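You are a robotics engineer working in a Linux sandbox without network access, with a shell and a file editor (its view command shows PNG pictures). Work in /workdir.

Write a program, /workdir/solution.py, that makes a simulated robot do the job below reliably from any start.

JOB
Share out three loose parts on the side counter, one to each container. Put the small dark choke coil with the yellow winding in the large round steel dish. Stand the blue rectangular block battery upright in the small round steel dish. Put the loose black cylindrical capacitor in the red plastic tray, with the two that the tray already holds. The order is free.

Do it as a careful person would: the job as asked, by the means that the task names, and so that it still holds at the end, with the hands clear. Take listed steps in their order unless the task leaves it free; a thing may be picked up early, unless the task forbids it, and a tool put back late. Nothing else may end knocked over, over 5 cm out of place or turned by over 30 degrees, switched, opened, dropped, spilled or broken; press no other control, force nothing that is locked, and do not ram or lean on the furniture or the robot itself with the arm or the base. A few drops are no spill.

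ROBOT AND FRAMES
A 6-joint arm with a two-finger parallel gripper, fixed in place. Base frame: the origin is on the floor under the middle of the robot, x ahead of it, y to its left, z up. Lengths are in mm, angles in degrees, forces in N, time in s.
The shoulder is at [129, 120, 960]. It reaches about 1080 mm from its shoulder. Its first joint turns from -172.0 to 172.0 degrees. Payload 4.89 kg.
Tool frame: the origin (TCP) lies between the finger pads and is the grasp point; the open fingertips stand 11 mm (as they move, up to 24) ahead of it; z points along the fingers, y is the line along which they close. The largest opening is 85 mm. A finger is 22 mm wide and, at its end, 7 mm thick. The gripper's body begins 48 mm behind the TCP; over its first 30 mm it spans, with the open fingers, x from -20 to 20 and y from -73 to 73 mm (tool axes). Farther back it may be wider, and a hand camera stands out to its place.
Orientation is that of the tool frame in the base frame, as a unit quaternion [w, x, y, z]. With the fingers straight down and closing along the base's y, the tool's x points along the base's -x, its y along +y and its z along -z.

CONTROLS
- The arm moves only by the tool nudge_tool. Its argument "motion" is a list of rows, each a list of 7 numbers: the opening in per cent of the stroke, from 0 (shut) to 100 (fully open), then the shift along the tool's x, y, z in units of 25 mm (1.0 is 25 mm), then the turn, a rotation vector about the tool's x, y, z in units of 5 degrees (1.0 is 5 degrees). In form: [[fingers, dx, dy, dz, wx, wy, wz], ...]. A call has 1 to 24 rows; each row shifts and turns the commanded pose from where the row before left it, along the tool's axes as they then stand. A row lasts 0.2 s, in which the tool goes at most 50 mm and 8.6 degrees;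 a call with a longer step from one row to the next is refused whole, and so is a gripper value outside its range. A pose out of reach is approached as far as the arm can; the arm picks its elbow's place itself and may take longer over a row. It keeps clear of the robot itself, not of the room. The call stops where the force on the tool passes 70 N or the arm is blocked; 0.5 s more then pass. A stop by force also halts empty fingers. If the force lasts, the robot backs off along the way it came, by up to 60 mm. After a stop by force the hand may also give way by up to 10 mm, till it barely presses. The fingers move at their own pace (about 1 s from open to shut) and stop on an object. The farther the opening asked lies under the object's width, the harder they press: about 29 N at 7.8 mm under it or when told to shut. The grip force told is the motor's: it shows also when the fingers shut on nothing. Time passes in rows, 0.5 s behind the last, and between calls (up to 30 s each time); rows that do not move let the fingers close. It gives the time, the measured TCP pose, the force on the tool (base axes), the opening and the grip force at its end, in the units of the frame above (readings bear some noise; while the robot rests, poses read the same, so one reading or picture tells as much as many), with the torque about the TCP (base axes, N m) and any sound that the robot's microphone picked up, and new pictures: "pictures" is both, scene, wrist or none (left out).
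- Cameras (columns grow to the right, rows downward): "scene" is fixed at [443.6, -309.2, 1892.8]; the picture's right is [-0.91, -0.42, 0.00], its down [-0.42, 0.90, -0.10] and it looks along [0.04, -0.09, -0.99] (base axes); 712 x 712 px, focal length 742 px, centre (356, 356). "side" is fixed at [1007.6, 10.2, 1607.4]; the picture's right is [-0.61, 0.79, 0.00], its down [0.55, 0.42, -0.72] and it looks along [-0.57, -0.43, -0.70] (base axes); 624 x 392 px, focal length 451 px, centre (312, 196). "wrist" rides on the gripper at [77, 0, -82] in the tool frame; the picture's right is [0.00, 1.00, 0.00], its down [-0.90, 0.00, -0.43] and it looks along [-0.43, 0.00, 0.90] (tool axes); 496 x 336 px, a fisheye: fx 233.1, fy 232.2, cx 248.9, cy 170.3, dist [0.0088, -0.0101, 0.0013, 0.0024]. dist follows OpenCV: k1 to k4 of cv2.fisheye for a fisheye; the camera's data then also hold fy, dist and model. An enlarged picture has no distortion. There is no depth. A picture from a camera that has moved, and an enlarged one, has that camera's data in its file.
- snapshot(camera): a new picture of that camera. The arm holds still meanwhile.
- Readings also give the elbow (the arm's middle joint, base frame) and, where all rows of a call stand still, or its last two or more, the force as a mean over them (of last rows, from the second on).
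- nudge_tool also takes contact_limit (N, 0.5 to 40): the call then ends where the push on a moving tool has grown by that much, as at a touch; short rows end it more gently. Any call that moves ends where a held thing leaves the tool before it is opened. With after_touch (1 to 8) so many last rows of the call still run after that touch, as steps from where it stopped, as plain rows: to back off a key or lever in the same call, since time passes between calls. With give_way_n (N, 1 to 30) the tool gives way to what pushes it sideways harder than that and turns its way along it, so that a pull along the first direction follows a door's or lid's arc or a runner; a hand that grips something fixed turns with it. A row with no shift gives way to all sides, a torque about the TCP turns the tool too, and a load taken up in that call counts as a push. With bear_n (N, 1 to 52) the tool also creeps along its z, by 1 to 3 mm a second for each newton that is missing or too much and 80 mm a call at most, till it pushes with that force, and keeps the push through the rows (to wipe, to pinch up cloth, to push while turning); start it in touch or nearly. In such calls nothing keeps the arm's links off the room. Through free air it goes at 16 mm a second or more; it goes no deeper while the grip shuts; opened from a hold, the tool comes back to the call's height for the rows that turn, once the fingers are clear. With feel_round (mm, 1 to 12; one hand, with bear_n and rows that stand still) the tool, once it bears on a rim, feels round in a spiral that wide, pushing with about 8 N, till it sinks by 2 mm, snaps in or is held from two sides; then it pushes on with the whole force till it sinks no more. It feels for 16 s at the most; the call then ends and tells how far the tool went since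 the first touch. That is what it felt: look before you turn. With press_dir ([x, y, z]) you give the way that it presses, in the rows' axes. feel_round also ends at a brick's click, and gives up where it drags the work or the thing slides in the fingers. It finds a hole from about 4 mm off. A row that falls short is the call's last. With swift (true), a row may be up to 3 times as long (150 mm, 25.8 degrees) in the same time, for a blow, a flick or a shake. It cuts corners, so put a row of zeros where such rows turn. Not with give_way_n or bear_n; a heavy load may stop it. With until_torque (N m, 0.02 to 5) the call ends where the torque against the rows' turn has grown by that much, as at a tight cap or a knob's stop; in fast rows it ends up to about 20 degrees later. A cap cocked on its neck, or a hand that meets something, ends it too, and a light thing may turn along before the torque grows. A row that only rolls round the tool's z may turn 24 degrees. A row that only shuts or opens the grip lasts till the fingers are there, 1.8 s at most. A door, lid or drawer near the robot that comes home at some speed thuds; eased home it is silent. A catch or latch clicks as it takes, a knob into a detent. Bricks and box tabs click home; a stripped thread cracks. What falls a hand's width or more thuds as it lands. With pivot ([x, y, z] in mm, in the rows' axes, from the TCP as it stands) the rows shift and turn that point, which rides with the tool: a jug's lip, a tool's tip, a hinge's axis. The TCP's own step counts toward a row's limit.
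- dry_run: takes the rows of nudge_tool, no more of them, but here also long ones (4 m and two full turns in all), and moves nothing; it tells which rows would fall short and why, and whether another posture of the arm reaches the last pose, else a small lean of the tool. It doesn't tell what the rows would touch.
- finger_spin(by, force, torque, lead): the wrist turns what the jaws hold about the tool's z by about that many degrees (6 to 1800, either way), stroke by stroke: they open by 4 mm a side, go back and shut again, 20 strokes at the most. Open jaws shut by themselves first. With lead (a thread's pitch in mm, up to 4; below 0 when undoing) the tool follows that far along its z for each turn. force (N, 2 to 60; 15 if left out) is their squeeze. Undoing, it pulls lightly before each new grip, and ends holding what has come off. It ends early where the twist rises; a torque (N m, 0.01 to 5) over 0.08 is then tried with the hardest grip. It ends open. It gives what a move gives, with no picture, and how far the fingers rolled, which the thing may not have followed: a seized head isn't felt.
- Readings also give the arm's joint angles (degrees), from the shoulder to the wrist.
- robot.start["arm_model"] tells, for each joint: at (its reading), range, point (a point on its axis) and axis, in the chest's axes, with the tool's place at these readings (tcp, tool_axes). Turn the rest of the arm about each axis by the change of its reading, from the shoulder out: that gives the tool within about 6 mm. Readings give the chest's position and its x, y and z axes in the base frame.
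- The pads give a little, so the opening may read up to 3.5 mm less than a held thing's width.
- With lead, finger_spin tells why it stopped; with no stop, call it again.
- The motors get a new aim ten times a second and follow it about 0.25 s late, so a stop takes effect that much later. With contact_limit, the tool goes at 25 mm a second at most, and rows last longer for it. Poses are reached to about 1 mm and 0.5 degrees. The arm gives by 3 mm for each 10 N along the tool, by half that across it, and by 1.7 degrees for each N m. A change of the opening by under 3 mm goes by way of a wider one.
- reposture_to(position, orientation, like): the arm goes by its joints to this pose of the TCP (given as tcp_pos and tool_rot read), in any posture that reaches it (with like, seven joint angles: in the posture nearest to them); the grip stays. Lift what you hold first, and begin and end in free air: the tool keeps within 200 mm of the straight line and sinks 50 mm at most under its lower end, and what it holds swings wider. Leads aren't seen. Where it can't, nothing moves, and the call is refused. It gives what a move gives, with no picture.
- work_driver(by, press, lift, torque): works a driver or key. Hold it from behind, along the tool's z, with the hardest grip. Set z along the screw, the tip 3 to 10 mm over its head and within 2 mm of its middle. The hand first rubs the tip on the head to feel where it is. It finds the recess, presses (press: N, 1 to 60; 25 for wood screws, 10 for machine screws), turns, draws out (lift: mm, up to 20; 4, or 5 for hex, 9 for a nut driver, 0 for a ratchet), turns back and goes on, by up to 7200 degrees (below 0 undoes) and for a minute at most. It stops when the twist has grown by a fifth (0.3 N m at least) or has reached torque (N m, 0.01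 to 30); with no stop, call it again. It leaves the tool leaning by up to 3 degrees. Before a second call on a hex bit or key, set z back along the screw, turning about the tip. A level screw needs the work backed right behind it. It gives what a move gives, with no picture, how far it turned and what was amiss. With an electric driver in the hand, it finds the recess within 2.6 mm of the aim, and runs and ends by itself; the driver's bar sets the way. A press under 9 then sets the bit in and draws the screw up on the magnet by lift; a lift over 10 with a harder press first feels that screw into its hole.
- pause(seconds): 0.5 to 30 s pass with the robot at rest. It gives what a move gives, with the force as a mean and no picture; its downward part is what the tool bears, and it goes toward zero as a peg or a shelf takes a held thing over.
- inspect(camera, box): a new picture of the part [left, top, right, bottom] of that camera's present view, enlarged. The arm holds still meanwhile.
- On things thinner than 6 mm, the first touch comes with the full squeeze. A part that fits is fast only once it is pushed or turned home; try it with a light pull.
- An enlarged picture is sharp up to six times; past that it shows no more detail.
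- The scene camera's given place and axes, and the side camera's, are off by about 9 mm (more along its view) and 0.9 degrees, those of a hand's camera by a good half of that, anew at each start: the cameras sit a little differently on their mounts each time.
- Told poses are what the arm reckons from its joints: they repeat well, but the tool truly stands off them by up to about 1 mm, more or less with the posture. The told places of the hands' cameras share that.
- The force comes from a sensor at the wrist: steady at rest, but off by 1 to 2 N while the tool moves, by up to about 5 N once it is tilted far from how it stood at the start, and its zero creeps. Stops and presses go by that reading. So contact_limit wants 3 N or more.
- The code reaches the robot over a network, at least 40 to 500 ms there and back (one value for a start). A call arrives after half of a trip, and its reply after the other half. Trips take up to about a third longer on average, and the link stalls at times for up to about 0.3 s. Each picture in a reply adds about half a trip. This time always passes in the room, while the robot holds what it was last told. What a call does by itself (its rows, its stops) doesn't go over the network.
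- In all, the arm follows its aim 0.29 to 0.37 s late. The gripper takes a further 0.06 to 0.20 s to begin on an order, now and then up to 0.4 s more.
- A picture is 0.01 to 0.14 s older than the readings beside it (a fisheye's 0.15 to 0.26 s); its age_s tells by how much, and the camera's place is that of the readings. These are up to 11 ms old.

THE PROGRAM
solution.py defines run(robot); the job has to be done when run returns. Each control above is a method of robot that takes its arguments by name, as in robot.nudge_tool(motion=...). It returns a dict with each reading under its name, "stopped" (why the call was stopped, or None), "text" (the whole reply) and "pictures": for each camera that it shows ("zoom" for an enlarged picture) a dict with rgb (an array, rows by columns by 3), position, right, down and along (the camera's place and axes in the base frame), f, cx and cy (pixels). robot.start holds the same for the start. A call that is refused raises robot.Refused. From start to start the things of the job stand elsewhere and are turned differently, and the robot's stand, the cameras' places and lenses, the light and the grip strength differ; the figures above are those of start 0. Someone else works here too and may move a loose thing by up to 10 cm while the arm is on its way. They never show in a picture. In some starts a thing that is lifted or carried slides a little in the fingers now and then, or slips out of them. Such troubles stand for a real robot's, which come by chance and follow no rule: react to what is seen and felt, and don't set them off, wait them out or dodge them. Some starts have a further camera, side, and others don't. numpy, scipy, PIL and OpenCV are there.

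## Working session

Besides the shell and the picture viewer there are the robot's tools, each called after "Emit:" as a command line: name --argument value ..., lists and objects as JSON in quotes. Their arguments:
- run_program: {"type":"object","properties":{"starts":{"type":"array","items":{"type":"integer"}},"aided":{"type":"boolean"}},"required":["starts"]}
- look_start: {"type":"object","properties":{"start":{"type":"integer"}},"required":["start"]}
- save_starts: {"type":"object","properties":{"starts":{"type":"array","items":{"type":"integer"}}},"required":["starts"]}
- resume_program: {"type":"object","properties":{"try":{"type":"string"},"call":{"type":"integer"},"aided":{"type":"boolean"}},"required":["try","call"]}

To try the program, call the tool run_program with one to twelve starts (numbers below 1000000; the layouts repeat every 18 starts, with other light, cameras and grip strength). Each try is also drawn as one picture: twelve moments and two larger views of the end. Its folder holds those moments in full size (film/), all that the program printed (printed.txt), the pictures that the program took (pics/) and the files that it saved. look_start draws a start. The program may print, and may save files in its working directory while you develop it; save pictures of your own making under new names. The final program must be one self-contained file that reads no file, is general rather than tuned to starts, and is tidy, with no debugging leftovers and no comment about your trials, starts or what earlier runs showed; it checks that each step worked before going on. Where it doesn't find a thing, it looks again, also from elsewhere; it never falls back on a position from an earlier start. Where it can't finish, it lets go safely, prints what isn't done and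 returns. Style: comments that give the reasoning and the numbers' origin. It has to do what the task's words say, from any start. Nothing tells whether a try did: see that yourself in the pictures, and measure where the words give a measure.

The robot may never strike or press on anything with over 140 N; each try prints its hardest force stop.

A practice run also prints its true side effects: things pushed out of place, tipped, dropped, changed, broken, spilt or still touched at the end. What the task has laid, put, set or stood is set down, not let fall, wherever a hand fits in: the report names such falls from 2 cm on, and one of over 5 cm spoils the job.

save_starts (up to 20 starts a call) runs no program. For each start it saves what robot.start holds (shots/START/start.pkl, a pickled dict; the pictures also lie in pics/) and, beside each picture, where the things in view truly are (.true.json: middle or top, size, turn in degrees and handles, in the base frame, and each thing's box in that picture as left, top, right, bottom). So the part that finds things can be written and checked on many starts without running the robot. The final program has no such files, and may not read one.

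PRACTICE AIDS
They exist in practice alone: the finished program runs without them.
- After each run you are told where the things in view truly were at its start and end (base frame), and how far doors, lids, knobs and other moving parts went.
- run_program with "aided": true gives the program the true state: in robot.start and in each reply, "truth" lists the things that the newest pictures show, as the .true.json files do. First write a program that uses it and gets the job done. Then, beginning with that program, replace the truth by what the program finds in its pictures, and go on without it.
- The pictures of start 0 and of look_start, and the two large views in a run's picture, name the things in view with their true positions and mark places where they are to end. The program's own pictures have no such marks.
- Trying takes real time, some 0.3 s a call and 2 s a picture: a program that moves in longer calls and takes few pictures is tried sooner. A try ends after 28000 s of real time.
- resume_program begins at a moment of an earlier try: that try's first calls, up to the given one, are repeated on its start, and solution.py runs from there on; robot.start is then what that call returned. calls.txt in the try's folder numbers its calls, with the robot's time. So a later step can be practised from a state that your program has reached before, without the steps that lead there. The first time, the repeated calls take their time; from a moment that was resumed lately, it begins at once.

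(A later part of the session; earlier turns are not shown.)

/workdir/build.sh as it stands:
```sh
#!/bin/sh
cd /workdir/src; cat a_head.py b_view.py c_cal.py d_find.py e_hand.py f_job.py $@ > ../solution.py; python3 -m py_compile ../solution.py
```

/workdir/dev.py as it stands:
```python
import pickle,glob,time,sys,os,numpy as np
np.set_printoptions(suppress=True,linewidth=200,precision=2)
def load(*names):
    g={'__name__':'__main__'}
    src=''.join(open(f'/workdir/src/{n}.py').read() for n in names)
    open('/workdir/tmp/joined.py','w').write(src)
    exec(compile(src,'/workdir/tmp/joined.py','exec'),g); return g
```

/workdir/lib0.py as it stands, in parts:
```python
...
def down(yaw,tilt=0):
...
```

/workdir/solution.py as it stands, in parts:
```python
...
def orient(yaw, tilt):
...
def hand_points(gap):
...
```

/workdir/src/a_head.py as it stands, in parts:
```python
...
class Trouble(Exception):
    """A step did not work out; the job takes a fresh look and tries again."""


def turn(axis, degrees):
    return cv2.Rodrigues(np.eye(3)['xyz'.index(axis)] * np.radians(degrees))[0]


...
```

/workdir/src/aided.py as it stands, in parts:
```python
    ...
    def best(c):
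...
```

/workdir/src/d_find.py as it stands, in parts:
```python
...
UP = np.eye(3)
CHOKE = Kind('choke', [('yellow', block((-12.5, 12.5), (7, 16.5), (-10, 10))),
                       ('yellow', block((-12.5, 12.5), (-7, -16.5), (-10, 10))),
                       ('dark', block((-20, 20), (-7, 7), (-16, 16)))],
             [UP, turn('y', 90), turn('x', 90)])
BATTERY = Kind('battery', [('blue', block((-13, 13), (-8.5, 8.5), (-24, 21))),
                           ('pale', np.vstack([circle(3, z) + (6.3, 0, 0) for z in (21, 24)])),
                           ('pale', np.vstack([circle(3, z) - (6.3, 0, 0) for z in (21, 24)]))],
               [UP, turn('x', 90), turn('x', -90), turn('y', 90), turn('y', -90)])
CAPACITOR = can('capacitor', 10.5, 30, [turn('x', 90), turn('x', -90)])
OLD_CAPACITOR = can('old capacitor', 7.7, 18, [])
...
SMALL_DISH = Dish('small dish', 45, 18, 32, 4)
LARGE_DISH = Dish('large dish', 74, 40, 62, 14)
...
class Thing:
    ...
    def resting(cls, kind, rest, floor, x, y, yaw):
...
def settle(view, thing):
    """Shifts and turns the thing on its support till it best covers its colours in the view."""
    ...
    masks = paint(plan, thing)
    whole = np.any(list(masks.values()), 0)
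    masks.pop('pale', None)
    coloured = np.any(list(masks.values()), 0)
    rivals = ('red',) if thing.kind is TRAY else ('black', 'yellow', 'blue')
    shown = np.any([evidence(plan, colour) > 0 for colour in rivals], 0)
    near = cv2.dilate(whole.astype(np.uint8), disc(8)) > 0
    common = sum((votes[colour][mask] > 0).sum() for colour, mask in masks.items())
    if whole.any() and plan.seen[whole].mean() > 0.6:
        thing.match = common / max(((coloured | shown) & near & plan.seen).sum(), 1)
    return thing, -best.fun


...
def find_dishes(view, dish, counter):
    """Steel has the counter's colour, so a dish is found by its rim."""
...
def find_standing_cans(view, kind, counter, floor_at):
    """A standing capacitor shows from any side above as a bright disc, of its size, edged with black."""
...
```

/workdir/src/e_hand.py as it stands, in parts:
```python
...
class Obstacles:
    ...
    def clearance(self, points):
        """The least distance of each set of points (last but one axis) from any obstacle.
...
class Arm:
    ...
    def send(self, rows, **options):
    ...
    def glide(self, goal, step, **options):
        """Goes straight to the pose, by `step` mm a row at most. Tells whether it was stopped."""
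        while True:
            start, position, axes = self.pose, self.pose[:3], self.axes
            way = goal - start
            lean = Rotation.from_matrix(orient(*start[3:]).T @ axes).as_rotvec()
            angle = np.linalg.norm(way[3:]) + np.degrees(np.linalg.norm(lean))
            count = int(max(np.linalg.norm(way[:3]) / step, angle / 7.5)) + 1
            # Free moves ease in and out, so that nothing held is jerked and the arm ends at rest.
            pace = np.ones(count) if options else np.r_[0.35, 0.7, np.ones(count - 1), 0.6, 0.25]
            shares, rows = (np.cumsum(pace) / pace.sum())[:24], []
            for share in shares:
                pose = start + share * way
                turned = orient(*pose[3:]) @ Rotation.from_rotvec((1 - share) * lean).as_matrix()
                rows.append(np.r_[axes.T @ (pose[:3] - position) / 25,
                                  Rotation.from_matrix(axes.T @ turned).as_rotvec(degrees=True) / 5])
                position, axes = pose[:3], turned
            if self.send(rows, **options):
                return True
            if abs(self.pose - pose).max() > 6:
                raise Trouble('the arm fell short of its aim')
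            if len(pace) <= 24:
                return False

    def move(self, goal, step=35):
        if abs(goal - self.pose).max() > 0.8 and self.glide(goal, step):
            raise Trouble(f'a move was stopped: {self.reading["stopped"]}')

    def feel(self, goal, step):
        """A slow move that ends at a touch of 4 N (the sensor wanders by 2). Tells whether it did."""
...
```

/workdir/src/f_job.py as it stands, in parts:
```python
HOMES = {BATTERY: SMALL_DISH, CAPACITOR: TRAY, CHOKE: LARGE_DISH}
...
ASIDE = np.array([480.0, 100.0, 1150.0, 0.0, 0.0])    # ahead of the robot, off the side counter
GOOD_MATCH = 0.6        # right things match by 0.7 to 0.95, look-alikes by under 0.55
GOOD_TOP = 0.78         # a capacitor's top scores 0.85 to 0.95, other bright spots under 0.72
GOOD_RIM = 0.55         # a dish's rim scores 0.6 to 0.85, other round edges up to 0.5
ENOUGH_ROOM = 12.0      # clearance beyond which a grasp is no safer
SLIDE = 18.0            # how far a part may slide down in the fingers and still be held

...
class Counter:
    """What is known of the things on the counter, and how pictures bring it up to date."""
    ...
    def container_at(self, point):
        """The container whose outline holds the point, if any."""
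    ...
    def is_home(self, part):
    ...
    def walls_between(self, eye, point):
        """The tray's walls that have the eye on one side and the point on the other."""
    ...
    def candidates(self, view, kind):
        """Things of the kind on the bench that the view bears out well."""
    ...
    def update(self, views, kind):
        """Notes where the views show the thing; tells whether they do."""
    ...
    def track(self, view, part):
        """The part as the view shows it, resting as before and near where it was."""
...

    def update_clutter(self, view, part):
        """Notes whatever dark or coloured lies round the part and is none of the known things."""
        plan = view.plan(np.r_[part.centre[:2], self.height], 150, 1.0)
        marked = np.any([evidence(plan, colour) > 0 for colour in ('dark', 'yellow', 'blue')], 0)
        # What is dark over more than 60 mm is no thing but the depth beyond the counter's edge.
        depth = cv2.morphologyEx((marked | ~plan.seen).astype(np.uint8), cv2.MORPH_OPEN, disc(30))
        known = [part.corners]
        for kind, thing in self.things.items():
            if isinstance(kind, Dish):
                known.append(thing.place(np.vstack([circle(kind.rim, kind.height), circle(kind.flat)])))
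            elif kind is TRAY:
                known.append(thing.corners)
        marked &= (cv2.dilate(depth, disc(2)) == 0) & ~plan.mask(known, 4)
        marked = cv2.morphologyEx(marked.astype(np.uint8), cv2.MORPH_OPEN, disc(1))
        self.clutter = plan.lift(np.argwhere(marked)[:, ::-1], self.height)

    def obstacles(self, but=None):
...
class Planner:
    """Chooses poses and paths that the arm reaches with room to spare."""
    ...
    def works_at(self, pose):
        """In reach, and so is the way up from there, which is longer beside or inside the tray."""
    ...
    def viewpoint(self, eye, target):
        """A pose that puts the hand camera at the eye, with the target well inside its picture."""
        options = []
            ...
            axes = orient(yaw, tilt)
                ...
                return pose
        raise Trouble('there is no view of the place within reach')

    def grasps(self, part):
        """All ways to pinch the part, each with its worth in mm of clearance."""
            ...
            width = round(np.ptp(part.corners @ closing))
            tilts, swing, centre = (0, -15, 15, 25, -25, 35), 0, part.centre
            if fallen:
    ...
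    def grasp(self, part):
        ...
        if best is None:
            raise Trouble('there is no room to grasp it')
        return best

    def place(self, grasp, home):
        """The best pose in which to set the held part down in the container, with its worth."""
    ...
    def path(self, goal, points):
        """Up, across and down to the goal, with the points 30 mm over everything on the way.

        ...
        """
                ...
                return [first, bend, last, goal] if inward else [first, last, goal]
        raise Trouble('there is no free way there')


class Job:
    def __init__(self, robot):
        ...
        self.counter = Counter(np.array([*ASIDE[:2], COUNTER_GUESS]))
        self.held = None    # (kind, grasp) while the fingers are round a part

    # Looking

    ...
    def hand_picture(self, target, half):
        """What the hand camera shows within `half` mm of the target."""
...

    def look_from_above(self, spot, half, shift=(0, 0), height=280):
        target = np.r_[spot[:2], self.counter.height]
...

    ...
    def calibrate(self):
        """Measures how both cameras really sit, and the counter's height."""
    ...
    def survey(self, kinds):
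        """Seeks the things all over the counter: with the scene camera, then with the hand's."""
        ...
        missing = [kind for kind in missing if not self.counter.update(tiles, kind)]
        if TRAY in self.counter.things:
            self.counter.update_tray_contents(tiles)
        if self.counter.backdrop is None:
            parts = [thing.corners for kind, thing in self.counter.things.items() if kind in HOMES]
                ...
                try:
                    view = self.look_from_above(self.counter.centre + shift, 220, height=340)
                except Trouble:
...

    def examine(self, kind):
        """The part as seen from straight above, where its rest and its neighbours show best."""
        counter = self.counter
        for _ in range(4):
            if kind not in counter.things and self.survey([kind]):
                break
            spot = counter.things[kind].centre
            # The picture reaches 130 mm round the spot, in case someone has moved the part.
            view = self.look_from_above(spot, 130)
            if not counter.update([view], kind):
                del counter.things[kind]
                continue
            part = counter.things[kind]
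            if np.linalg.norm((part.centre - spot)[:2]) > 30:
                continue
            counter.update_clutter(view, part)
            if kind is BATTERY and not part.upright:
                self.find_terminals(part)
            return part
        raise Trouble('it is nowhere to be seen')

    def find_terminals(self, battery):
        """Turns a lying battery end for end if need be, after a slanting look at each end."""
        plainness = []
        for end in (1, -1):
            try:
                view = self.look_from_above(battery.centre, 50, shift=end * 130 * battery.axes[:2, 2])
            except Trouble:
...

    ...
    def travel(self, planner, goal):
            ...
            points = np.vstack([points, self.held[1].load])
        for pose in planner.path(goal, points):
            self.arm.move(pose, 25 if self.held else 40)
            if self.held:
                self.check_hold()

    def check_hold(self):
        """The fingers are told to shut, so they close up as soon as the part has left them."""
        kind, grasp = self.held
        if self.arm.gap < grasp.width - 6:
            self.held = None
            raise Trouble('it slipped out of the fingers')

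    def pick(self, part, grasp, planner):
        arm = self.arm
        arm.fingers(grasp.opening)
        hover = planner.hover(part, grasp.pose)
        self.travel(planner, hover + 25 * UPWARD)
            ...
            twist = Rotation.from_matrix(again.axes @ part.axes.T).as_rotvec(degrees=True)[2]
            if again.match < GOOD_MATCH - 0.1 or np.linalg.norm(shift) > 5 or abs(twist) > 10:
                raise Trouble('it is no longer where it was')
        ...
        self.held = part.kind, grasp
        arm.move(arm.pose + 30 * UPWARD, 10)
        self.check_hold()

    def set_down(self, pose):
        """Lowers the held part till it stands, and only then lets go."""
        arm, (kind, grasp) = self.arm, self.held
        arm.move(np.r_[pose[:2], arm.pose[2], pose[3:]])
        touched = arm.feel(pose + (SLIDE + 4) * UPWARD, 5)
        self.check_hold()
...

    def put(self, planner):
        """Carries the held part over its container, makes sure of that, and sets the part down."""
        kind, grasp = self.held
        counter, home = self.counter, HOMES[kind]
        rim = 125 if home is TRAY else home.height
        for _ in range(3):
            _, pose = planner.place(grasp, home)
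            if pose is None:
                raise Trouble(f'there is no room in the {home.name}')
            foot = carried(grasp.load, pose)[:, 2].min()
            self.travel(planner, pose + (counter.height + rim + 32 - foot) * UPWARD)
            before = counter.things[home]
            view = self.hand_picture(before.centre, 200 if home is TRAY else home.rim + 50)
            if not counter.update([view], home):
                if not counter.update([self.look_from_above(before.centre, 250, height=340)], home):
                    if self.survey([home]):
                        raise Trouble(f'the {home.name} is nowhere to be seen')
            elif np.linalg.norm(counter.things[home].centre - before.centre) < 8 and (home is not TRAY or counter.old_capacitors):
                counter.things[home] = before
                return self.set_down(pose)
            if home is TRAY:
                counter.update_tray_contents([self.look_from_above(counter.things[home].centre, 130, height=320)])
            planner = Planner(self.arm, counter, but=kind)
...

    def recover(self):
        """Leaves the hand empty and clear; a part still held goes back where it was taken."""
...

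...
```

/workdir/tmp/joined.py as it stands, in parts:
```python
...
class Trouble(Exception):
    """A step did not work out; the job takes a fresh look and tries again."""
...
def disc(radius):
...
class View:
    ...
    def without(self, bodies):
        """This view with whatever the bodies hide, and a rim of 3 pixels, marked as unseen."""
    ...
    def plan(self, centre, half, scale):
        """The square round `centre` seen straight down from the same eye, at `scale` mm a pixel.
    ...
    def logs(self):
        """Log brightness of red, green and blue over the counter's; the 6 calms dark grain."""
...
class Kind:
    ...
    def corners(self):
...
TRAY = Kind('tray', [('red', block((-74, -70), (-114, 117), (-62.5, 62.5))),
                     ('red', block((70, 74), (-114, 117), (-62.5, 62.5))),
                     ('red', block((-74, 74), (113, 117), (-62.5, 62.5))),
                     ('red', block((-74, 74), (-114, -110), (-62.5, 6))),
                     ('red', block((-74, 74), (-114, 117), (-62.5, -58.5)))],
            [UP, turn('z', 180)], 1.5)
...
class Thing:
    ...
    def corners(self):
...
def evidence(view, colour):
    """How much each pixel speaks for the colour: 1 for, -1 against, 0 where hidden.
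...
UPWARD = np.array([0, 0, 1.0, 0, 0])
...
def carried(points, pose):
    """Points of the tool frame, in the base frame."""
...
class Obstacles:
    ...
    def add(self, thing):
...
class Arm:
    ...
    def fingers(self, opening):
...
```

View /workdir/tmp/a.png

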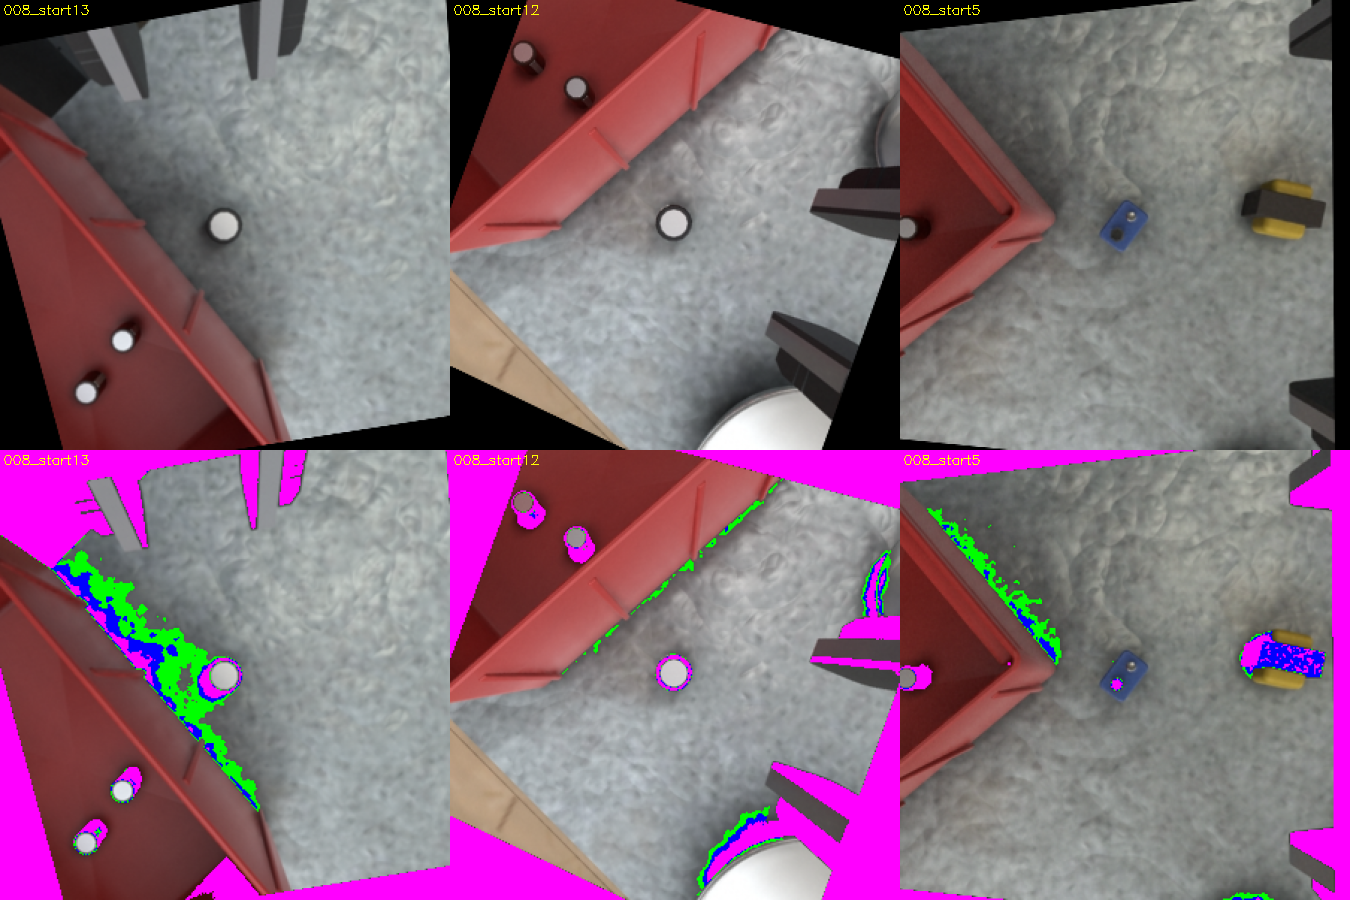

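```bash
cd /workdir && python3 - <<'E'
s=open('src/f_job.py').read()
def rep(a,b,n=1):
    global s
    assert s.count(a)>=1,a
    s=s.replace(a,b)
rep('''        marked = np.any([evidence(plan, colour) > 0 for colour in ('dark', 'yellow', 'blue')], 0)
        # What is dark over more than 60 mm is no thing but the depth beyond the counter's edge.
        depth = cv2.morphologyEx((marked | ~plan.seen).astype(np.uint8), cv2.MORPH_OPEN, disc(30))
''','''        dark = evidence(plan, 'dark') > 0
        # A dark thing has a sharp edge; the shade beside the tray is as dark, but fades slowly.
        level = cv2.GaussianBlur(plan.logs().mean(0), (0, 0), 1)
        sharp = cv2.dilate(level, disc(3)) - level > 0.3
        marked = (dark & sharp) | (evidence(plan, 'yellow') > 0) | (evidence(plan, 'blue') > 0)
        # What is dark over more than 60 mm is no thing but the depth beyond the counter's edge.
        depth = cv2.morphologyEx((dark | ~plan.seen).astype(np.uint8), cv2.MORPH_OPEN, disc(30))
''')
rep('''        marked = cv2.morphologyEx(marked.astype(np.uint8), cv2.MORPH_OPEN, disc(1))
''','''        marked = cv2.morphologyEx(marked.astype(np.uint8), cv2.MORPH_OPEN, np.ones((2, 2), np.uint8))
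''')
rep("again.match < GOOD_MATCH - 0.1","again.match < STILL_THERE")
rep('''GOOD_TOP =''','''STILL_THERE = 0.4       # from close by, a label or a sheen may take a match down to 0.55
GOOD_TOP =''')

a=s.index("    def check_hold(self):"); b=s.index("    def pick(self")
s=s[:a]+'''    def check_hold(self):
        """The fingers are told to shut, so they close up as soon as the part has left them."""
        kind, grasp = self.held
        if self.arm.gap < grasp.width - 6:
            self.held = None
            self.fallen.add(kind)
            self.counter.things[kind].centre[:2] = self.arm.pose[:2]
            self.arm.fingers(grasp.width)
            raise Trouble('it slipped out of the fingers')

'''+s[b:]
rep('''        self.held = None    # (kind, grasp) while the fingers are round a part
''','''        self.held = None    # (kind, grasp) while the fingers are round a part
        self.fallen = set()     # the kinds that slipped, and have not been set down since
''')
rep('''        self.held = None
        self.counter.things[kind].centre = carried''','''        self.held = None
        self.fallen.discard(kind)
        self.counter.things[kind].centre = carried''')

a=s.index("    def put(self, planner):"); b=s.index("    def recover(self):")
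s=s[:a]+'''    def put(self, planner):
        """Carries the held part over its container, makes sure of that, and sets the part down."""
        kind, grasp = self.held
        counter, home = self.counter, HOMES[kind]
        for _ in range(3):
            _, pose = planner.place(grasp, home)
            if pose is None:
                raise Blocked(f'there is no room in the {home.name}')
            container = counter.things[home]
            rim = container.corners[:, 2].max() if home is TRAY else counter.height + home.height
            self.travel(planner, pose + (rim + 32 - carried(grasp.load, pose)[:, 2].min()) * UPWARD)
            again = counter.track(self.hand_picture(container.centre, 200 if home is TRAY else home.rim + 30), container)
            if again.match > STILL_THERE and np.linalg.norm(again.centre - container.centre) < 10:
                return self.set_down(pose)
            self.examine_container(home)
            if np.linalg.norm(counter.things[home].centre - container.centre) < 5:
                self.travel(planner, pose + (rim + 32 - carried(grasp.load, pose)[:, 2].min()) * UPWARD)
                return self.set_down(pose)
            planner = Planner(self.arm, counter, but=kind)
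        raise Trouble(f'the {home.name} does not stay in its place')

'''+s[b:]
open('src/f_job.py','w').write(s)
E
grep -n "" src/f_job.py | sed -n '1,160p' | grep -n "def track" 
```

```text
109:109:    def track(self, view, part):
```

```bash
cd /workdir && python3 - <<'E'
s=open('src/a_head.py').read()
s=s.replace('''    """A step did not work out; the job takes a fresh look and tries again."""
''','''    """A step did not work out; the job takes a fresh look and tries again."""


class Blocked(Trouble):
    """A step cannot be done as things stand; the other parts go first."""
''')
open('src/a_head.py','w').write(s)

s=open('src/d_find.py').read()
s=s.replace('''    if whole.any() and plan.seen[whole].mean() > 0.6:
''','''    # Too little of it in view proves nothing; the tray is large enough to be known by a third.
    if whole.any() and plan.seen[whole].mean() > (0.3 if thing.kind is TRAY else 0.6):
''')
open('src/d_find.py','w').write(s)

s=open('src/e_hand.py').read()
s=s.replace('''            if self.send(rows, **options):
                return True
            if abs(self.pose - pose).max() > 6:
                raise Trouble('the arm fell short of its aim')
            if len(pace) <= 24:
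                return False
''','''            if self.send(rows, **options):
                # Word of a slip may come a call late; once the hand is open it is of no concern.
                if self.opening == 0 or 'left the tool' not in self.reading['stopped']:
                    return True
            elif abs(self.pose - pose).max() > 6:
                break
            elif len(pace) <= 24:
                return False
        raise Trouble('the arm fell short of its aim')
''').replace('''        while True:
            start, position''','''        for _ in range(10):
            start, position''').replace("abs(goal - self.pose).max() > 0.8 and","abs(goal - self.pose).max() > 2 and")
open('src/e_hand.py','w').write(s)

s=open('src/f_job.py').read()
def rep(a,b):
    global s
    assert s.count(a)>=1,a
    s=s.replace(a,b)
def between(a,b,new):
    global s
    i=s.index(a); j=s.index(b,i) if b else len(s)
    s=s[:i]+new+s[j:]
between("    def track(self","    def update_clutter",'''    def track(self, view, thing):
        """The thing as a view from close by shows it, taken to rest as it did."""
        if isinstance(thing.kind, Dish):
            found = find_dishes(view, thing.kind, self.height)
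        elif thing.kind is TRAY:
            found = [settle(view, thing)[0]]
        else:
            view = view.without(self.walls_between(view.eye, thing.centre))
            found = (find_standing_cans(view, CAPACITOR, self.height, self.floor_at)
                     if thing.kind is CAPACITOR and thing.upright else [settle(view, thing)[0]])
        return min(found, key=self.doubt, default=Thing(thing.kind, thing.centre, thing.axes))

    def update_tray_contents(self, view):
        """Notes the two smaller capacitors that the tray holds."""
        found = [thing for thing in self.candidates(view, OLD_CAPACITOR) if self.container_at(thing.centre) is TRAY]
        self.old_capacitors = sorted(found, key=self.doubt)[:2]

''')
rep('''        if TRAY in self.counter.things:
            self.counter.update_tray_contents(tiles)
''','')
rep("raise Trouble('there is no room to grasp it')","raise Blocked('there is no room to grasp it')")
rep("raise Trouble('there is no view of the place within reach')","raise Blocked('there is no view of the place within reach')")
rep("raise Trouble('there is no free way there')","raise Blocked('there is no free way there')")
between("    def examine(self","    def find_terminals",'''    def examine(self, kind):
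        """The thing as seen from straight above, where its rest and its neighbours show best."""
        counter = self.counter
        missed = kind not in counter.things
        for _ in range(4):
            if missed and self.survey([kind]):
                break
            spot = counter.things[kind].centre
            # The picture reaches over 100 mm beyond the thing, in case someone has moved it.
            view = self.look_from_above(spot, *((130, 280) if kind in HOMES else (220, 340)))
            missed = not counter.update([view], kind)
            thing = counter.things[kind]
            if missed or np.linalg.norm((thing.centre - spot)[:2]) > 30:
                continue
            if kind is TRAY:
                counter.update_tray_contents(view)
            if kind in HOMES:
                counter.update_clutter(view, thing)
            if kind is BATTERY and not thing.upright:
                self.find_terminals(thing)
            return thing
        raise Blocked(f'the {kind.name} is nowhere to be seen')

''')
rep("def look_from_above(self, spot, half, shift=(0, 0), height=280):","def look_from_above(self, spot, half, height, shift=(0, 0)):")
rep("shift, 220, height=340)","shift, 220, 340)")
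rep("battery.centre, 50, shift=","battery.centre, 50, 280, shift=")
between("    def check_hold(self","    def pick(self",'''    def check_hold(self):
        """The fingers are told to shut, so they close up as soon as the part has left them."""
        arm, (kind, grasp) = self.arm, self.held
        if arm.gap > grasp.width - 6:
            return
        arm.fingers(0)
        if arm.gap > 4:
            grasp.width = round(arm.gap)
            raise Trouble('it has shifted in the fingers')
        self.held = None
        self.fallen.add(kind)
        self.counter.things[kind].centre[:2] = arm.pose[:2]
        arm.fingers(grasp.width)
        raise Trouble('it slipped out of the fingers')

''')
between("    def put(self",None,'''    def put(self, planner):
        """Carries the held part over its container, makes sure of that, and sets the part down."""
        kind, grasp = self.held
        counter, home, confirmed = self.counter, HOMES[kind], False
        for _ in range(4):
            _, pose = planner.place(grasp, home)
            if pose is None:
                raise Blocked(f'there is no room in the {home.name}')
            container = counter.things[home]
            rim = container.corners[:, 2].max() if home is TRAY else counter.height + home.height
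            self.travel(planner, pose + (rim + 32 - carried(grasp.load, pose)[:, 2].min()) * UPWARD)
            if confirmed:
                return self.set_down(pose)
            view = self.hand_picture(container.centre, 200 if home is TRAY else home.rim + 50)
            again = counter.track(view, container)
            shift = again.centre - container.centre
            if again.match > STILL_THERE and np.linalg.norm(shift) < (10 if home is TRAY else 6):
                return self.set_down(pose)
            # It has been moved, or the hand hides too much of it: look from higher up.
            confirmed = np.linalg.norm(self.examine(home).centre - container.centre) < 5
            planner = Planner(self.arm, counter, but=kind)
        raise Trouble(f'the {home.name} does not stay in its place')

    def free_hand(self):
        """Leaves the hand empty and clear; a part still held goes back where it was taken."""
        arm = self.arm
        if self.held:
            kind, grasp = self.held
            try:
                self.check_hold()
                self.travel(Planner(arm, self.counter, but=kind), grasp.pose + 70 * UPWARD)
                self.set_down(grasp.pose)
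            except Trouble:
                if self.held:
                    # As a last resort it goes straight down, till it bears on whatever is there.
                    arm.feel(np.r_[arm.pose[:2], self.counter.height, arm.pose[3:]], 3)
                    arm.fingers(grasp.width + 12)
                    self.held = None
        arm.move(arm.pose + max(self.counter.height + 90 - arm.pose[2], 0) * UPWARD, 15)

    # The job

    def deliver(self, part, patient):
        planner = Planner(self.arm, self.counter, but=part.kind)
        grasp = planner.grasp(part)
        if patient and grasp.room < 5:
            raise Blocked('it is hemmed in')
        self.pick(part, grasp, planner)
        self.put(planner)

    def work(self):
        self.calibrate()
        self.survey([TRAY, SMALL_DISH, LARGE_DISH, *HOMES])
        counter = self.counter
        tries = dict.fromkeys(HOMES, 0)
        while queue := [kind for kind in self.undone if tries[kind] < TRIES]:
            kind = queue[0]
            try:
                self.free_hand()
                # The tray stands in the way of much, so its place is measured closely at the outset.
                if not any(tries.values()) and TRAY in counter.things:
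                    self.examine(TRAY)
                if HOMES[kind] not in counter.things:
                    self.examine(HOMES[kind])
                part = self.examine(kind)
                # What has merely fallen into its place is taken up again and set down properly.
                if counter.is_home(part) and kind not in self.fallen:
                    self.undone.remove(kind)
                    continue
                # Handling one part may disturb another, so the job ends only when all three have
                # been seen in their places with none touched since.
                self.undone += [other for other in HOMES if other not in self.undone]
                self.deliver(part, patient=tries[kind] == 0 and len(queue) > 1)
                if tries[kind] == TRIES - 1:
                    tries[kind] -= 1
            except (Trouble, self.robot.Refused) as trouble:
                print(f'{kind.name}: {trouble}')
                if isinstance(trouble, Blocked):
                    self.fallen.discard(kind)
                    self.undone.remove(kind)
                    self.undone.append(kind)
            tries[kind] += 1


def run(robot):
    job = Job(robot)
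    try:
        job.work()
        job.free_hand()
        job.travel(Planner(job.arm, job.counter), ASIDE)
    except (Trouble, robot.Refused) as trouble:
        print(f'Stopped: {trouble}')
    for kind in job.undone:
        print(f'Not done: the {kind.name} is not known to be in the {HOMES[kind].name}.')
    if not job.undone:
        print('Done: each part was seen in its container.')
''')
rep('''                if tries[kind] == TRIES - 1:
                    tries[kind] -= 1
''','')
rep('''        self.fallen = set()     # the kinds that slipped, and have not been set down since
''','''        self.fallen = set()         # the kinds that slipped and have not been set down since
        self.undone = list(HOMES)   # the kinds not yet seen in their places, in the order of work
''')
rep("self.held = None    # (kind, grasp)","self.held = None            # (kind, grasp)")
rep('''SLIDE = 18.0 ''','''TRIES = 10              # for each part; slips and moves by others seldom cost more than three
SLIDE = 18.0 ''')
rep('''        for pose in planner.path(goal, points):
            self.arm.move(pose, 25 if self.held else 40)
            if self.held:
                self.check_hold()
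''','''        for pose in planner.path(goal, points):
            self.move(pose, 25 if self.held else 40)

    def move(self, pose, step):
        """A move after which, stopped or not, a held part is checked to be still there."""
        try:
            self.arm.move(pose, step)
        finally:
            if self.held:
                self.check_hold()
''')
rep('''        arm.move(arm.pose + 30 * UPWARD, 10)
        self.check_hold()
''','''        self.move(arm.pose + 30 * UPWARD, 10)
''')
rep('''        arm.move(np.r_[pose[:2], arm.pose[2], pose[3:]])
''','''        self.move(np.r_[pose[:2], arm.pose[2], pose[3:]], 10)
''')
open('src/f_job.py','w').write(s)
E
./build.sh z_debug.py
cat > t10.py <<'E'
from dev import *
import json,types
globals().update(load('a_head','b_view','c_cal','d_find','e_hand','f_job'))
def world(i):
    start=pickle.load(open(f'shots/{i}/start.pkl','rb')); arm=Arm(types.SimpleNamespace(start=start))
    T=[]
    for f in glob.glob(f'shots/{i}/pics/*.true.json'):
        t=json.load(open(f)); T+=t if isinstance(t,list) else t['things']
    C=Counter(np.array([560,-360,790.]))
    for t in T:
        c=t.get('centre',t.get('top')); n=t['name']
        k={'scrap tray':TRAY,'new capacitor':CAPACITOR,'block battery':BATTERY,'old choke':CHOKE,'screw dish':SMALL_DISH,'sorting dish':LARGE_DISH}.get(n)
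        if k is None or (k is CHOKE and t['size'][0]<38): continue
        C.things[k]=Thing(k,np.r_[c[:2],790.],UP) if isinstance(k,Dish) else Thing.resting(k,UP,790,*c[:2],t['yaw'])
    tr=C.things[TRAY]
    C.old_capacitors=[Thing.resting(OLD_CAPACITOR,UP,794,*tr.place(np.array([x,y,0.]))[:2],0) for x,y in((-22,30),(16,41))]
    return arm,C
if __name__=='__main__':
    rng=np.random.default_rng(int(sys.argv[1]))
    for i in range(int(sys.argv[1]),18,3):
        arm,C=world(i); out=[]
        for k in HOMES:
            p0=C.things[k]
            for rep in range(4):
                while True:
                    a=rng.uniform(0,7); d=rng.uniform(50,100)*(rep>0)
                    p=Thing.resting(k,UP,790,*(p0.centre[:2]+d*np.array([np.cos(a),np.sin(a)])),rng.uniform(0,360)) if rep else p0
                    gap=C.obstacles(k).clearance(p.corners)
                    if rep==0 or (gap>8 and C.container_at(p.centre) is None): break
                P=Planner(arm,C,k); t0=time.time()
                try:
                    P.viewpoint(np.r_[p.centre[:2],1070],np.r_[p.centre[:2],790]); g=P.grasp(p); w,pl=P.place(g,HOMES[k])
                    if g.room<5 or w<3: out.append(f'{k.name[:3]}{rep} gap{gap:.0f} room{g.room:.0f} tilt{g.pose[4]:.0f} w{w:.0f};')
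                except Trouble as e: out.append(f'{k.name[:3]}{rep} gap{gap:.0f} {p.centre[:2].round()} FAIL {e};')
        print(i,*out,flush=True)
E
for k in 0 1 2; do python3 t10.py $k > tmp/p$k.txt 2>&1 & done; wait; cat tmp/p?.txt; nproc
```

```text
0
3
6
9
12
15
1 cho0 gap15 room3 tilt35 w11;
4
7
10
13
16
2
5
8
11
14
17 bat1 gap254 [ 895. -597.] FAIL there is no room to grasp it; bat2 gap232 [ 871. -611.] FAIL there is no room to grasp it;
2
```

```bash
cd /workdir && sed -i 's/tilts, swing, centre = (0, -15, 15, 25, -25, 35), 0, part.centre/tilts, swing, centre = (0, -15, 15, -25, 25, -35, 35, 45, 55), 0, part.centre/' src/f_job.py && cat > t11.py <<'E'
from t10 import *
arm,C=world(17)
for k in HOMES:
  for d in (980,1020,1050,1080):
    out=[]
    for yaw in (0,22,45,67):
        p=Thing.resting(k,UP,790,*(np.array([129,120])+d*np.array([.8,-.6])),yaw); P=Planner(arm,C,k); t0=time.time()
        try:
            P.viewpoint(np.r_[p.centre[:2],1070],np.r_[p.centre[:2],790]); g=P.grasp(p); out.append(f'{g.pose[4]:.0f}({time.time()-t0:.0f}s)')
        except Trouble as e: out.append(str(e)[9:20]+f'({time.time()-t0:.0f}s)')
        if k is CAPACITOR: break
    print(k.name,d,*out)
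E
python3 t11.py
cat > src/y_test.py <<'E'


# ---- practice harness: upsets parts on purpose ----
_MODE = {}
_pick = Job.pick
_count = {k: 0 for k in HOMES}
def _pick2(self, part, grasp, planner):
    n = _count[part.kind]; _count[part.kind] += 1
    if n == 0 and HARNESS == 'lay':
        # pick leaning one way, put down leaning the other way
        rng = np.random.default_rng(int(abs(part.centre[0]) * 10))
        opts = [(w + rng.uniform(0, 6), g) for w, g in planner.grasps(part) if g.pose[4] == 45 and g.room > 8 and g.pose[2] > 825 - 12 * (part.kind is not BATTERY)]
        for w, g in sorted(opts, key=lambda o: -o[0]):
            p2 = g.pose.copy(); p2[4] = -45
            load = g.load @ orient(*p2[3:]).T
            p2[:3] = np.r_[part.centre[:2] - load.mean(0)[:2], self.counter.height - load[:, 2].min()]
            pts = np.vstack([hand_points(g.width + 12), g.load])
            if planner.works_at(g.pose) and planner.works_at(p2) and planner.obstacles.clearance(carried(pts, p2)) > 6:
                _pick(self, part, g, planner)
                self.travel(planner, p2 + 60 * UPWARD)
                self.arm.feel(p2 - 5 * UPWARD, 3); self.arm.fingers(g.width + 12); self.held = None
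                self.arm.move(self.arm.pose + 50 * UPWARD, 10)
                raise Trouble('TEST laid down')
        print('TEST no way to lay', part.kind.name)
    _pick(self, part, grasp, planner)
Job.pick = _pick2
_set = Job.set_down
_dropped = set()
def _set2(self, pose):
    kind, grasp = self.held
    if HARNESS == 'drop' and kind not in _dropped:
        _dropped.add(kind)
        self.arm.move(pose + 60 * UPWARD, 10); self.arm.fingers(grasp.width + 8); self.arm.move(self.arm.pose + 30 * UPWARD); self.arm.fingers(0)
        self.check_hold()
    _set(self, pose)
Job.set_down = _set2
E
./build.sh y_test.py z_debug.py; echo "HARNESS='drop'" >> solution.py
```

```text
Traceback (most recent call last):
  File "/workdir/t11.py", line 1, in <module>
    from t10 import *
  File "/workdir/t10.py", line 19, in <module>
    rng=np.random.default_rng(int(sys.argv[1]))
                                  ~~~~~~~~^^^
IndexError: list index out of range
```

Emit:
run_program --starts '[10,15]'

```text
start 10: the program crashed; ended at 52 s after 25 calls; force stops 0; side effects: none; picture: runs/009_start10/film.png
truly, at the start (base frame, mm): old choke middle [712.0, -497.0, 806.0], turned -97.0 degrees; sorting dish middle [629.0, -615.0, 811.0], turned -135.0 degrees; block battery middle [697.0, -405.0, 814.0], turned 44.0 degrees; screw dish top [500.0, -508.0, 794.0], turned 17.0 degrees; new capacitor middle [612.0, -233.0, 805.0], turned 5.0 degrees; scrap tray middle [303.0, -365.0, 852.0], turned 19.0 degrees; burst capacitor middle [307.0, -321.0, 803.0], turned -71.0 degrees; old choke middle [658.0, -431.0, 804.0], turned -135.0 degrees; burst capacitor middle [274.0, -343.0, 803.0], turned -71.0 degrees; screw dish middle [500.0, -508.0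, 800.0], turned 17.0 degrees
truly, at the end (base frame, mm): old choke middle [712.0, -497.0, 806.0], turned -97.0 degrees; sorting dish middle [629.0, -615.0, 811.0], turned -135.0 degrees; block battery middle [697.0, -405.0, 814.0], turned 44.0 degrees; screw dish top [500.0, -508.0, 794.0], turned 17.0 degrees; new capacitor middle [612.0, -233.0, 805.0], turned 5.0 degrees; scrap tray middle [303.0, -365.0, 852.0], turned 19.0 degrees; burst capacitor middle [307.0, -321.0, 803.0], turned -71.0 degrees; burst capacitor middle [274.0, -343.0, 803.0], turned -71.0 degrees; screw dish middle [500.0, -508.0, 800.0], turned 17.0 degrees; old choke middle [658.0, -431.0, 804.0], turned -135.0 degrees
run"](Robot())
  File "solution.py", line 1312, in run
    _run(robot)
    ~~~~^^^^^^^
  File "solution.py", line 1230, in run
    job.work()
    ~~~~~~~~^^
  File "solution.py", line 1206, in work
    self.examine(TRAY)
    ~~~~~~~~~~~~^^^^^^
  File "solution.py", line 1291, in new
    after(self, out, time.process_time() - t0, *a, **k); return out
    ~~~~~^^^^^^^^^^^^^^^^^^^^^^^^^^^^^^^^^^^^^^^^^^^^^^
  File "solution.py", line 1301, in <lambda>
    _wrap(Job, 'examine', lambda s, o, dt, k: _log('EXAMINE', _t(o), 'home' if s.counter.is_home(o) else '', len(s.counter.clutter)))
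                                                                               ~~~~~~~~~~~~~~~~~^^^
  File "solution.py", line 675, in is_home
    if self.container_at(part.centre) is not HOMES[part.kind]:
                                             ~~~~~^^^^^^^^^^^
KeyError: Kind(name='tray', pieces=[('red', array([[ -74. , -114. ,  -62.5],
       [ -74. , -114. ,   62.5],
       [ -74. ,  117. ,  -62.5],
       [ -74. ,  117. ,   62.5],
       [ -70. , -114. ,  -62.5],
       [ -70. , -114. ,   62.5],
       [ -70. ,  117. ,  -62.5],
       [ -70. ,  117. ,   62.5]])), ('red', array([[  70. , -114. ,  -62.5],
       [  70. , -114. ,   62.5],
       [  70. ,  117. ,  -62.5],
       [  70. ,  117. ,   62.5],
       [  74. , -114. ,  -62.5],
       [  74. , -114. ,   62.5],
       [  74. ,  117. ,  -62.5],
       [  74. ,  117. ,   62.5]])), ('red', array([[-74. , 113. , -62.5],
       [-74. , 113. ,  62.5],
       [-74. , 117. , -62.5],
       [-74. , 117. ,  62.5],
       [ 74. , 113. , -62.5],
       [ 74. , 113. ,  62.5],
       [ 74. , 117. , -62.5],
       [ 74. , 117. ,  62.5]])), ('red', array([[ -74. , -114. ,  -62.5],
       [ -74. , -114. ,    6. ],
       [ -74. , -110. ,  -62.5],
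       [ -74. , -110. ,    6. ],
       [  74. , -114. ,  -62.5],
       [  74. , -114. ,    6. ],
       [  74. , -110. ,  -62.5],
       [  74. , -110. ,    6. ]])), ('red', array([[ -74. , -114. ,  -62.5],
       [ -74. , -114. ,  -58.5],
       [ -74. ,  117. ,  -62.5],
       [ -74. ,  117. ,  -58.5],
       [  74. , -114. ,  -62.5],
       [  74. , -114. ,  -58.5],
       [  74. ,  117. ,  -62.5],
       [  74. ,  117. ,  -58.5]]))], rests=[array([[1., 0., 0.],
       [0., 1., 0.],
       [0., 0., 1.]]), array([[-1.0000000e+00, -1.2246468e-16,  0.0000000e+00],
       [ 1.2246468e-16, -1.0000000e+00,  0.0000000e+00],
       [ 0.0000000e+00,  0.0000000e+00,  1.0000000e+00]])], scale=1.5)

start 15: the program crashed; ended at 56 s after 25 calls; force stops 0; side effects: none; picture: runs/009_start15/film.png
truly, at the start (base frame, mm): old choke middle [863.0, -422.0, 806.0], turned -41.0 degrees; sorting dish middle [759.0, -614.0, 811.0], turned -37.0 degrees; block battery middle [637.0, -186.0, 814.0], turned -135.0 degrees; screw dish top [566.0, -481.0, 794.0], turned -165.0 degrees; new capacitor middle [774.0, -389.0, 805.0], turned 163.0 degrees; scrap tray middle [407.0, -310.0, 852.0], turned 110.0 degrees; burst capacitor middle [385.0, -339.0, 803.0], turned 20.0 degrees; burst capacitor middle [363.0, -307.0, 803.0], turned 20.0 degrees
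truly, at the end (base frame, mm): old choke middle [863.0, -422.0, 806.0], turned -41.0 degrees; sorting dish middle [759.0, -614.0, 811.0], turned -37.0 degrees; block battery middle [637.0, -186.0, 814.0], turned -135.0 degrees; screw dish top [566.0, -481.0, 794.0], turned -165.0 degrees; new capacitor middle [774.0, -389.0, 805.0], turned 163.0 degrees; scrap tray middle [407.0, -310.0, 852.0], turned 110.0 degrees; burst capacitor middle [385.0, -339.0, 803.0], turned 20.0 degrees; burst capacitor middle [363.0, -307.0, 803.0], turned 20.0 degrees; screw dish middle [566.0, -481.0, 800.0], turned -165.0 degrees; old choke middle [728.0, -431.0, 804.0], turned -135.0 degrees; top counter drawer middle [611.0, -301.0, 626.0], slid to 0.0 (shut 0.0, open 290.0)
truly, parts that move: top counter drawer slides from 0 (shut) to 290 (open) mm: 0 at the start, 0 to 0 on the way, 0 at the end
run"](Robot())
  File "solution.py", line 1312, in run
    _run(robot)
    ~~~~^^^^^^^
  File "solution.py", line 1230, in run
    job.work()
    ~~~~~~~~^^
  File "solution.py", line 1206, in work
    self.examine(TRAY)
    ~~~~~~~~~~~~^^^^^^
  File "solution.py", line 1291, in new
    after(self, out, time.process_time() - t0, *a, **k); return out
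    ~~~~~^^^^^^^^^^^^^^^^^^^^^^^^^^^^^^^^^^^^^^^^^^^^^^
  File "solution.py", line 1301, in <lambda>
    _wrap(Job, 'examine', lambda s, o, dt, k: _log('EXAMINE', _t(o), 'home' if s.counter.is_home(o) else '', len(s.counter.clutter)))
                                                                               ~~~~~~~~~~~~~~~~~^^^
  File "solution.py", line 675, in is_home
    if self.container_at(part.centre) is not HOMES[part.kind]:
                                             ~~~~~^^^^^^^^^^^
KeyError: Kind(name='tray', pieces=[('red', array([[ -74. , -114. ,  -62.5],
       [ -74. , -114. ,   62.5],
       [ -74. ,  117. ,  -62.5],
       [ -74. ,  117. ,   62.5],
       [ -70. , -114. ,  -62.5],
       [ -70. , -114. ,   62.5],
       [ -70. ,  117. ,  -62.5],
       [ -70. ,  117. ,   62.5]])), ('red', array([[  70. , -114. ,  -62.5],
       [  70. , -114. ,   62.5],
       [  70. ,  117. ,  -62.5],
       [  70. ,  117. ,   62.5],
       [  74. , -114. ,  -62.5],
       [  74. , -114. ,   62.5],
       [  74. ,  117. ,  -62.5],
       [  74. ,  117. ,   62.5]])), ('red', array([[-74. , 113. , -62.5],
       [-74. , 113. ,  62.5],
       [-74. , 117. , -62.5],
       [-74. , 117. ,  62.5],
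       [ 74. , 113. , -62.5],
       [ 74. , 113. ,  62.5],
       [ 74. , 117. , -62.5],
       [ 74. , 117. ,  62.5]])), ('red', array([[ -74. , -114. ,  -62.5],
       [ -74. , -114. ,    6. ],
       [ -74. , -110. ,  -62.5],
       [ -74. , -110. ,    6. ],
       [  74. , -114. ,  -62.5],
       [  74. , -114. ,    6. ],
       [  74. , -110. ,  -62.5],
       [  74. , -110. ,    6. ]])), ('red', array([[ -74. , -114. ,  -62.5],
       [ -74. , -114. ,  -58.5],
       [ -74. ,  117. ,  -62.5],
       [ -74. ,  117. ,  -58.5],
       [  74. , -114. ,  -62.5],
       [  74. , -114. ,  -58.5],
       [  74. ,  117. ,  -62.5],
       [  74. ,  117. ,  -58.5]]))], rests=[array([[1., 0., 0.],
       [0., 1., 0.],
       [0., 0., 1.]]), array([[-1.0000000e+00, -1.2246468e-16,  0.0000000e+00],
       [ 1.2246468e-16, -1.0000000e+00,  0.0000000e+00],
       [ 0.0000000e+00,  0.0000000e+00,  1.0000000e+00]])], scale=1.5)
```

```bash
cd /workdir && sed -i "s/'home' if s.counter.is_home(o) else ''/'home' if k in HOMES and s.counter.is_home(o) else ''/" src/z_debug.py && sed -i "s/^if __name__=='__main__':/if sys.argv[0]=='t10.py':/" t10.py && sed -i "s/^if __name__=='__main__':/if sys.argv[0]=='t9.py':/" t9.py && ./build.sh y_test.py z_debug.py; echo "HARNESS='drop'" >> solution.py; python3 t11.py
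```

```text
battery 980 -25(1s) -35(1s) -25(1s) -25(1s)
battery 1020 -35(1s) 45(1s) -35(1s) -35(1s)
battery 1050 no view of (0s) no view of (0s) no view of (0s) no view of (0s)
battery 1080 no view of (0s) no view of (0s) no view of (0s) no view of (0s)
capacitor 980 25(8s)
capacitor 1020 35(7s)
capacitor 1050 no view of (0s)
capacitor 1080 no view of (0s)
choke 980 -25(0s) -25(1s) -25(1s) -25(0s)
choke 1020 -35(1s) -35(1s) -35(1s) -35(1s)
choke 1050 no view of (0s) no view of (0s) no view of (0s) no view of (0s)
choke 1080 no view of (0s) no view of (0s) no view of (0s) no view of (0s)
```

Emit:
run_program --starts '[10,15]'

```text
start 10: the program ran to its end; ended at 303 s after 148 calls; force stops 0; side effects: new capacitor was dropped, not set down; old choke was let fall 5 cm into its place; new capacitor was let fall 6 cm into its place; picture: runs/010_start10/film.png
truly, at the start (base frame, mm): old choke middle [712.0, -497.0, 806.0], turned -97.0 degrees; sorting dish middle [629.0, -615.0, 811.0], turned -135.0 degrees; block battery middle [697.0, -405.0, 814.0], turned 44.0 degrees; screw dish top [500.0, -508.0, 794.0], turned 17.0 degrees; new capacitor middle [612.0, -233.0, 805.0], turned 5.0 degrees; scrap tray middle [303.0, -365.0, 852.0], turned 19.0 degrees; burst capacitor middle [307.0, -321.0, 803.0], turned -71.0 degrees; old choke middle [658.0, -431.0, 804.0], turned -135.0 degrees; burst capacitor middle [274.0, -343.0, 803.0], turned -71.0 degrees; screw dish middle [500.0, -508.0, 800.0], turned 17.0 degrees
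truly, at the end (base frame, mm): old choke middle [632.0, -616.0, 820.0], turned -90.0 degrees; sorting dish middle [629.0, -615.0, 811.0], turned -135.0 degrees; block battery middle [501.0, -509.0, 818.0], turned 45.0 degrees; screw dish top [500.0, -508.0, 794.0], turned 17.0 degrees; new capacitor middle [287.0, -396.0, 809.0], turned 12.0 degrees; scrap tray middle [303.0, -365.0, 852.0], turned 19.0 degrees
truly, parts that move: lead drawer slides from 0 (shut) to 290 (open) mm: 250 at the start, 250 to 250 on the way, 250 at the end; glue gun trigger turns from 0 (shut) to 12 (open) degrees: -0 at the start, -0 to -0 on the way, -0 at the end
battery: it slipped out of the fingers
capacitor: it slipped out of the fingers
choke: it slipped out of the fingers
Done: each part was seen in its container.

start 15: the program ran to its end; ended at 518 s after 243 calls; force stops 0; side effects: block battery tipped; old coil was dropped, not set down; old choke was let fall 6 cm into its place; new capacitor was let fall 5 cm into its place; picture: runs/010_start15/film.png
truly, at the start (base frame, mm): old choke middle [863.0, -422.0, 806.0], turned -41.0 degrees; sorting dish middle [759.0, -614.0, 811.0], turned -37.0 degrees; block battery middle [637.0, -186.0, 814.0], turned -135.0 degrees; screw dish top [566.0, -481.0, 794.0], turned -165.0 degrees; new capacitor middle [774.0, -389.0, 805.0], turned 163.0 degrees; scrap tray middle [407.0, -310.0, 852.0], turned 110.0 degrees; burst capacitor middle [385.0, -339.0, 803.0], turned 20.0 degrees; burst capacitor middle [363.0, -307.0, 803.0], turned 20.0 degrees
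truly, at the end (base frame, mm): old choke middle [758.0, -614.0, 820.0], turned -90.0 degrees; sorting dish middle [759.0, -614.0, 811.0], turned -37.0 degrees; block battery middle [587.0, -464.0, 817.0], turned -149.0 degrees; screw dish top [566.0, -481.0, 794.0], turned -165.0 degrees; new capacitor middle [410.0, -283.0, 809.0], turned 26.0 degrees; scrap tray middle [407.0, -310.0, 852.0], turned 110.0 degrees
truly, parts that move: top counter drawer slides from 0 (shut) to 290 (open) mm: 0 at the start, 0 to 0 on the way, 0 at the end; middle counter drawer slides from 0 (shut) to 290 (open) mm: 0 at the start, 0 to 0 on the way, 0 at the end; lead drawer slides from 0 (shut) to 290 (open) mm: 250 at the start, 250 to 250 on the way, 250 at the end; glue gun trigger turns from 0 (shut) to 12 (open) degrees: -0 at the start, -0 to -0 on the way, -0 at the end
battery: it slipped out of the fingers
battery: there is no room to grasp it
capacitor: it is no longer where it was
capacitor: it slipped out of the fingers
choke: it slipped out of the fingers
battery: there is no room to grasp it
battery: there is no room to grasp it
battery: there is no room to grasp it
battery: there is no room to grasp it
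battery: there is no room to grasp it
battery: there is no room to grasp it
battery: there is no room to grasp it
battery: there is no room to grasp it
Not done: the battery is not known to be in the small dish.
```

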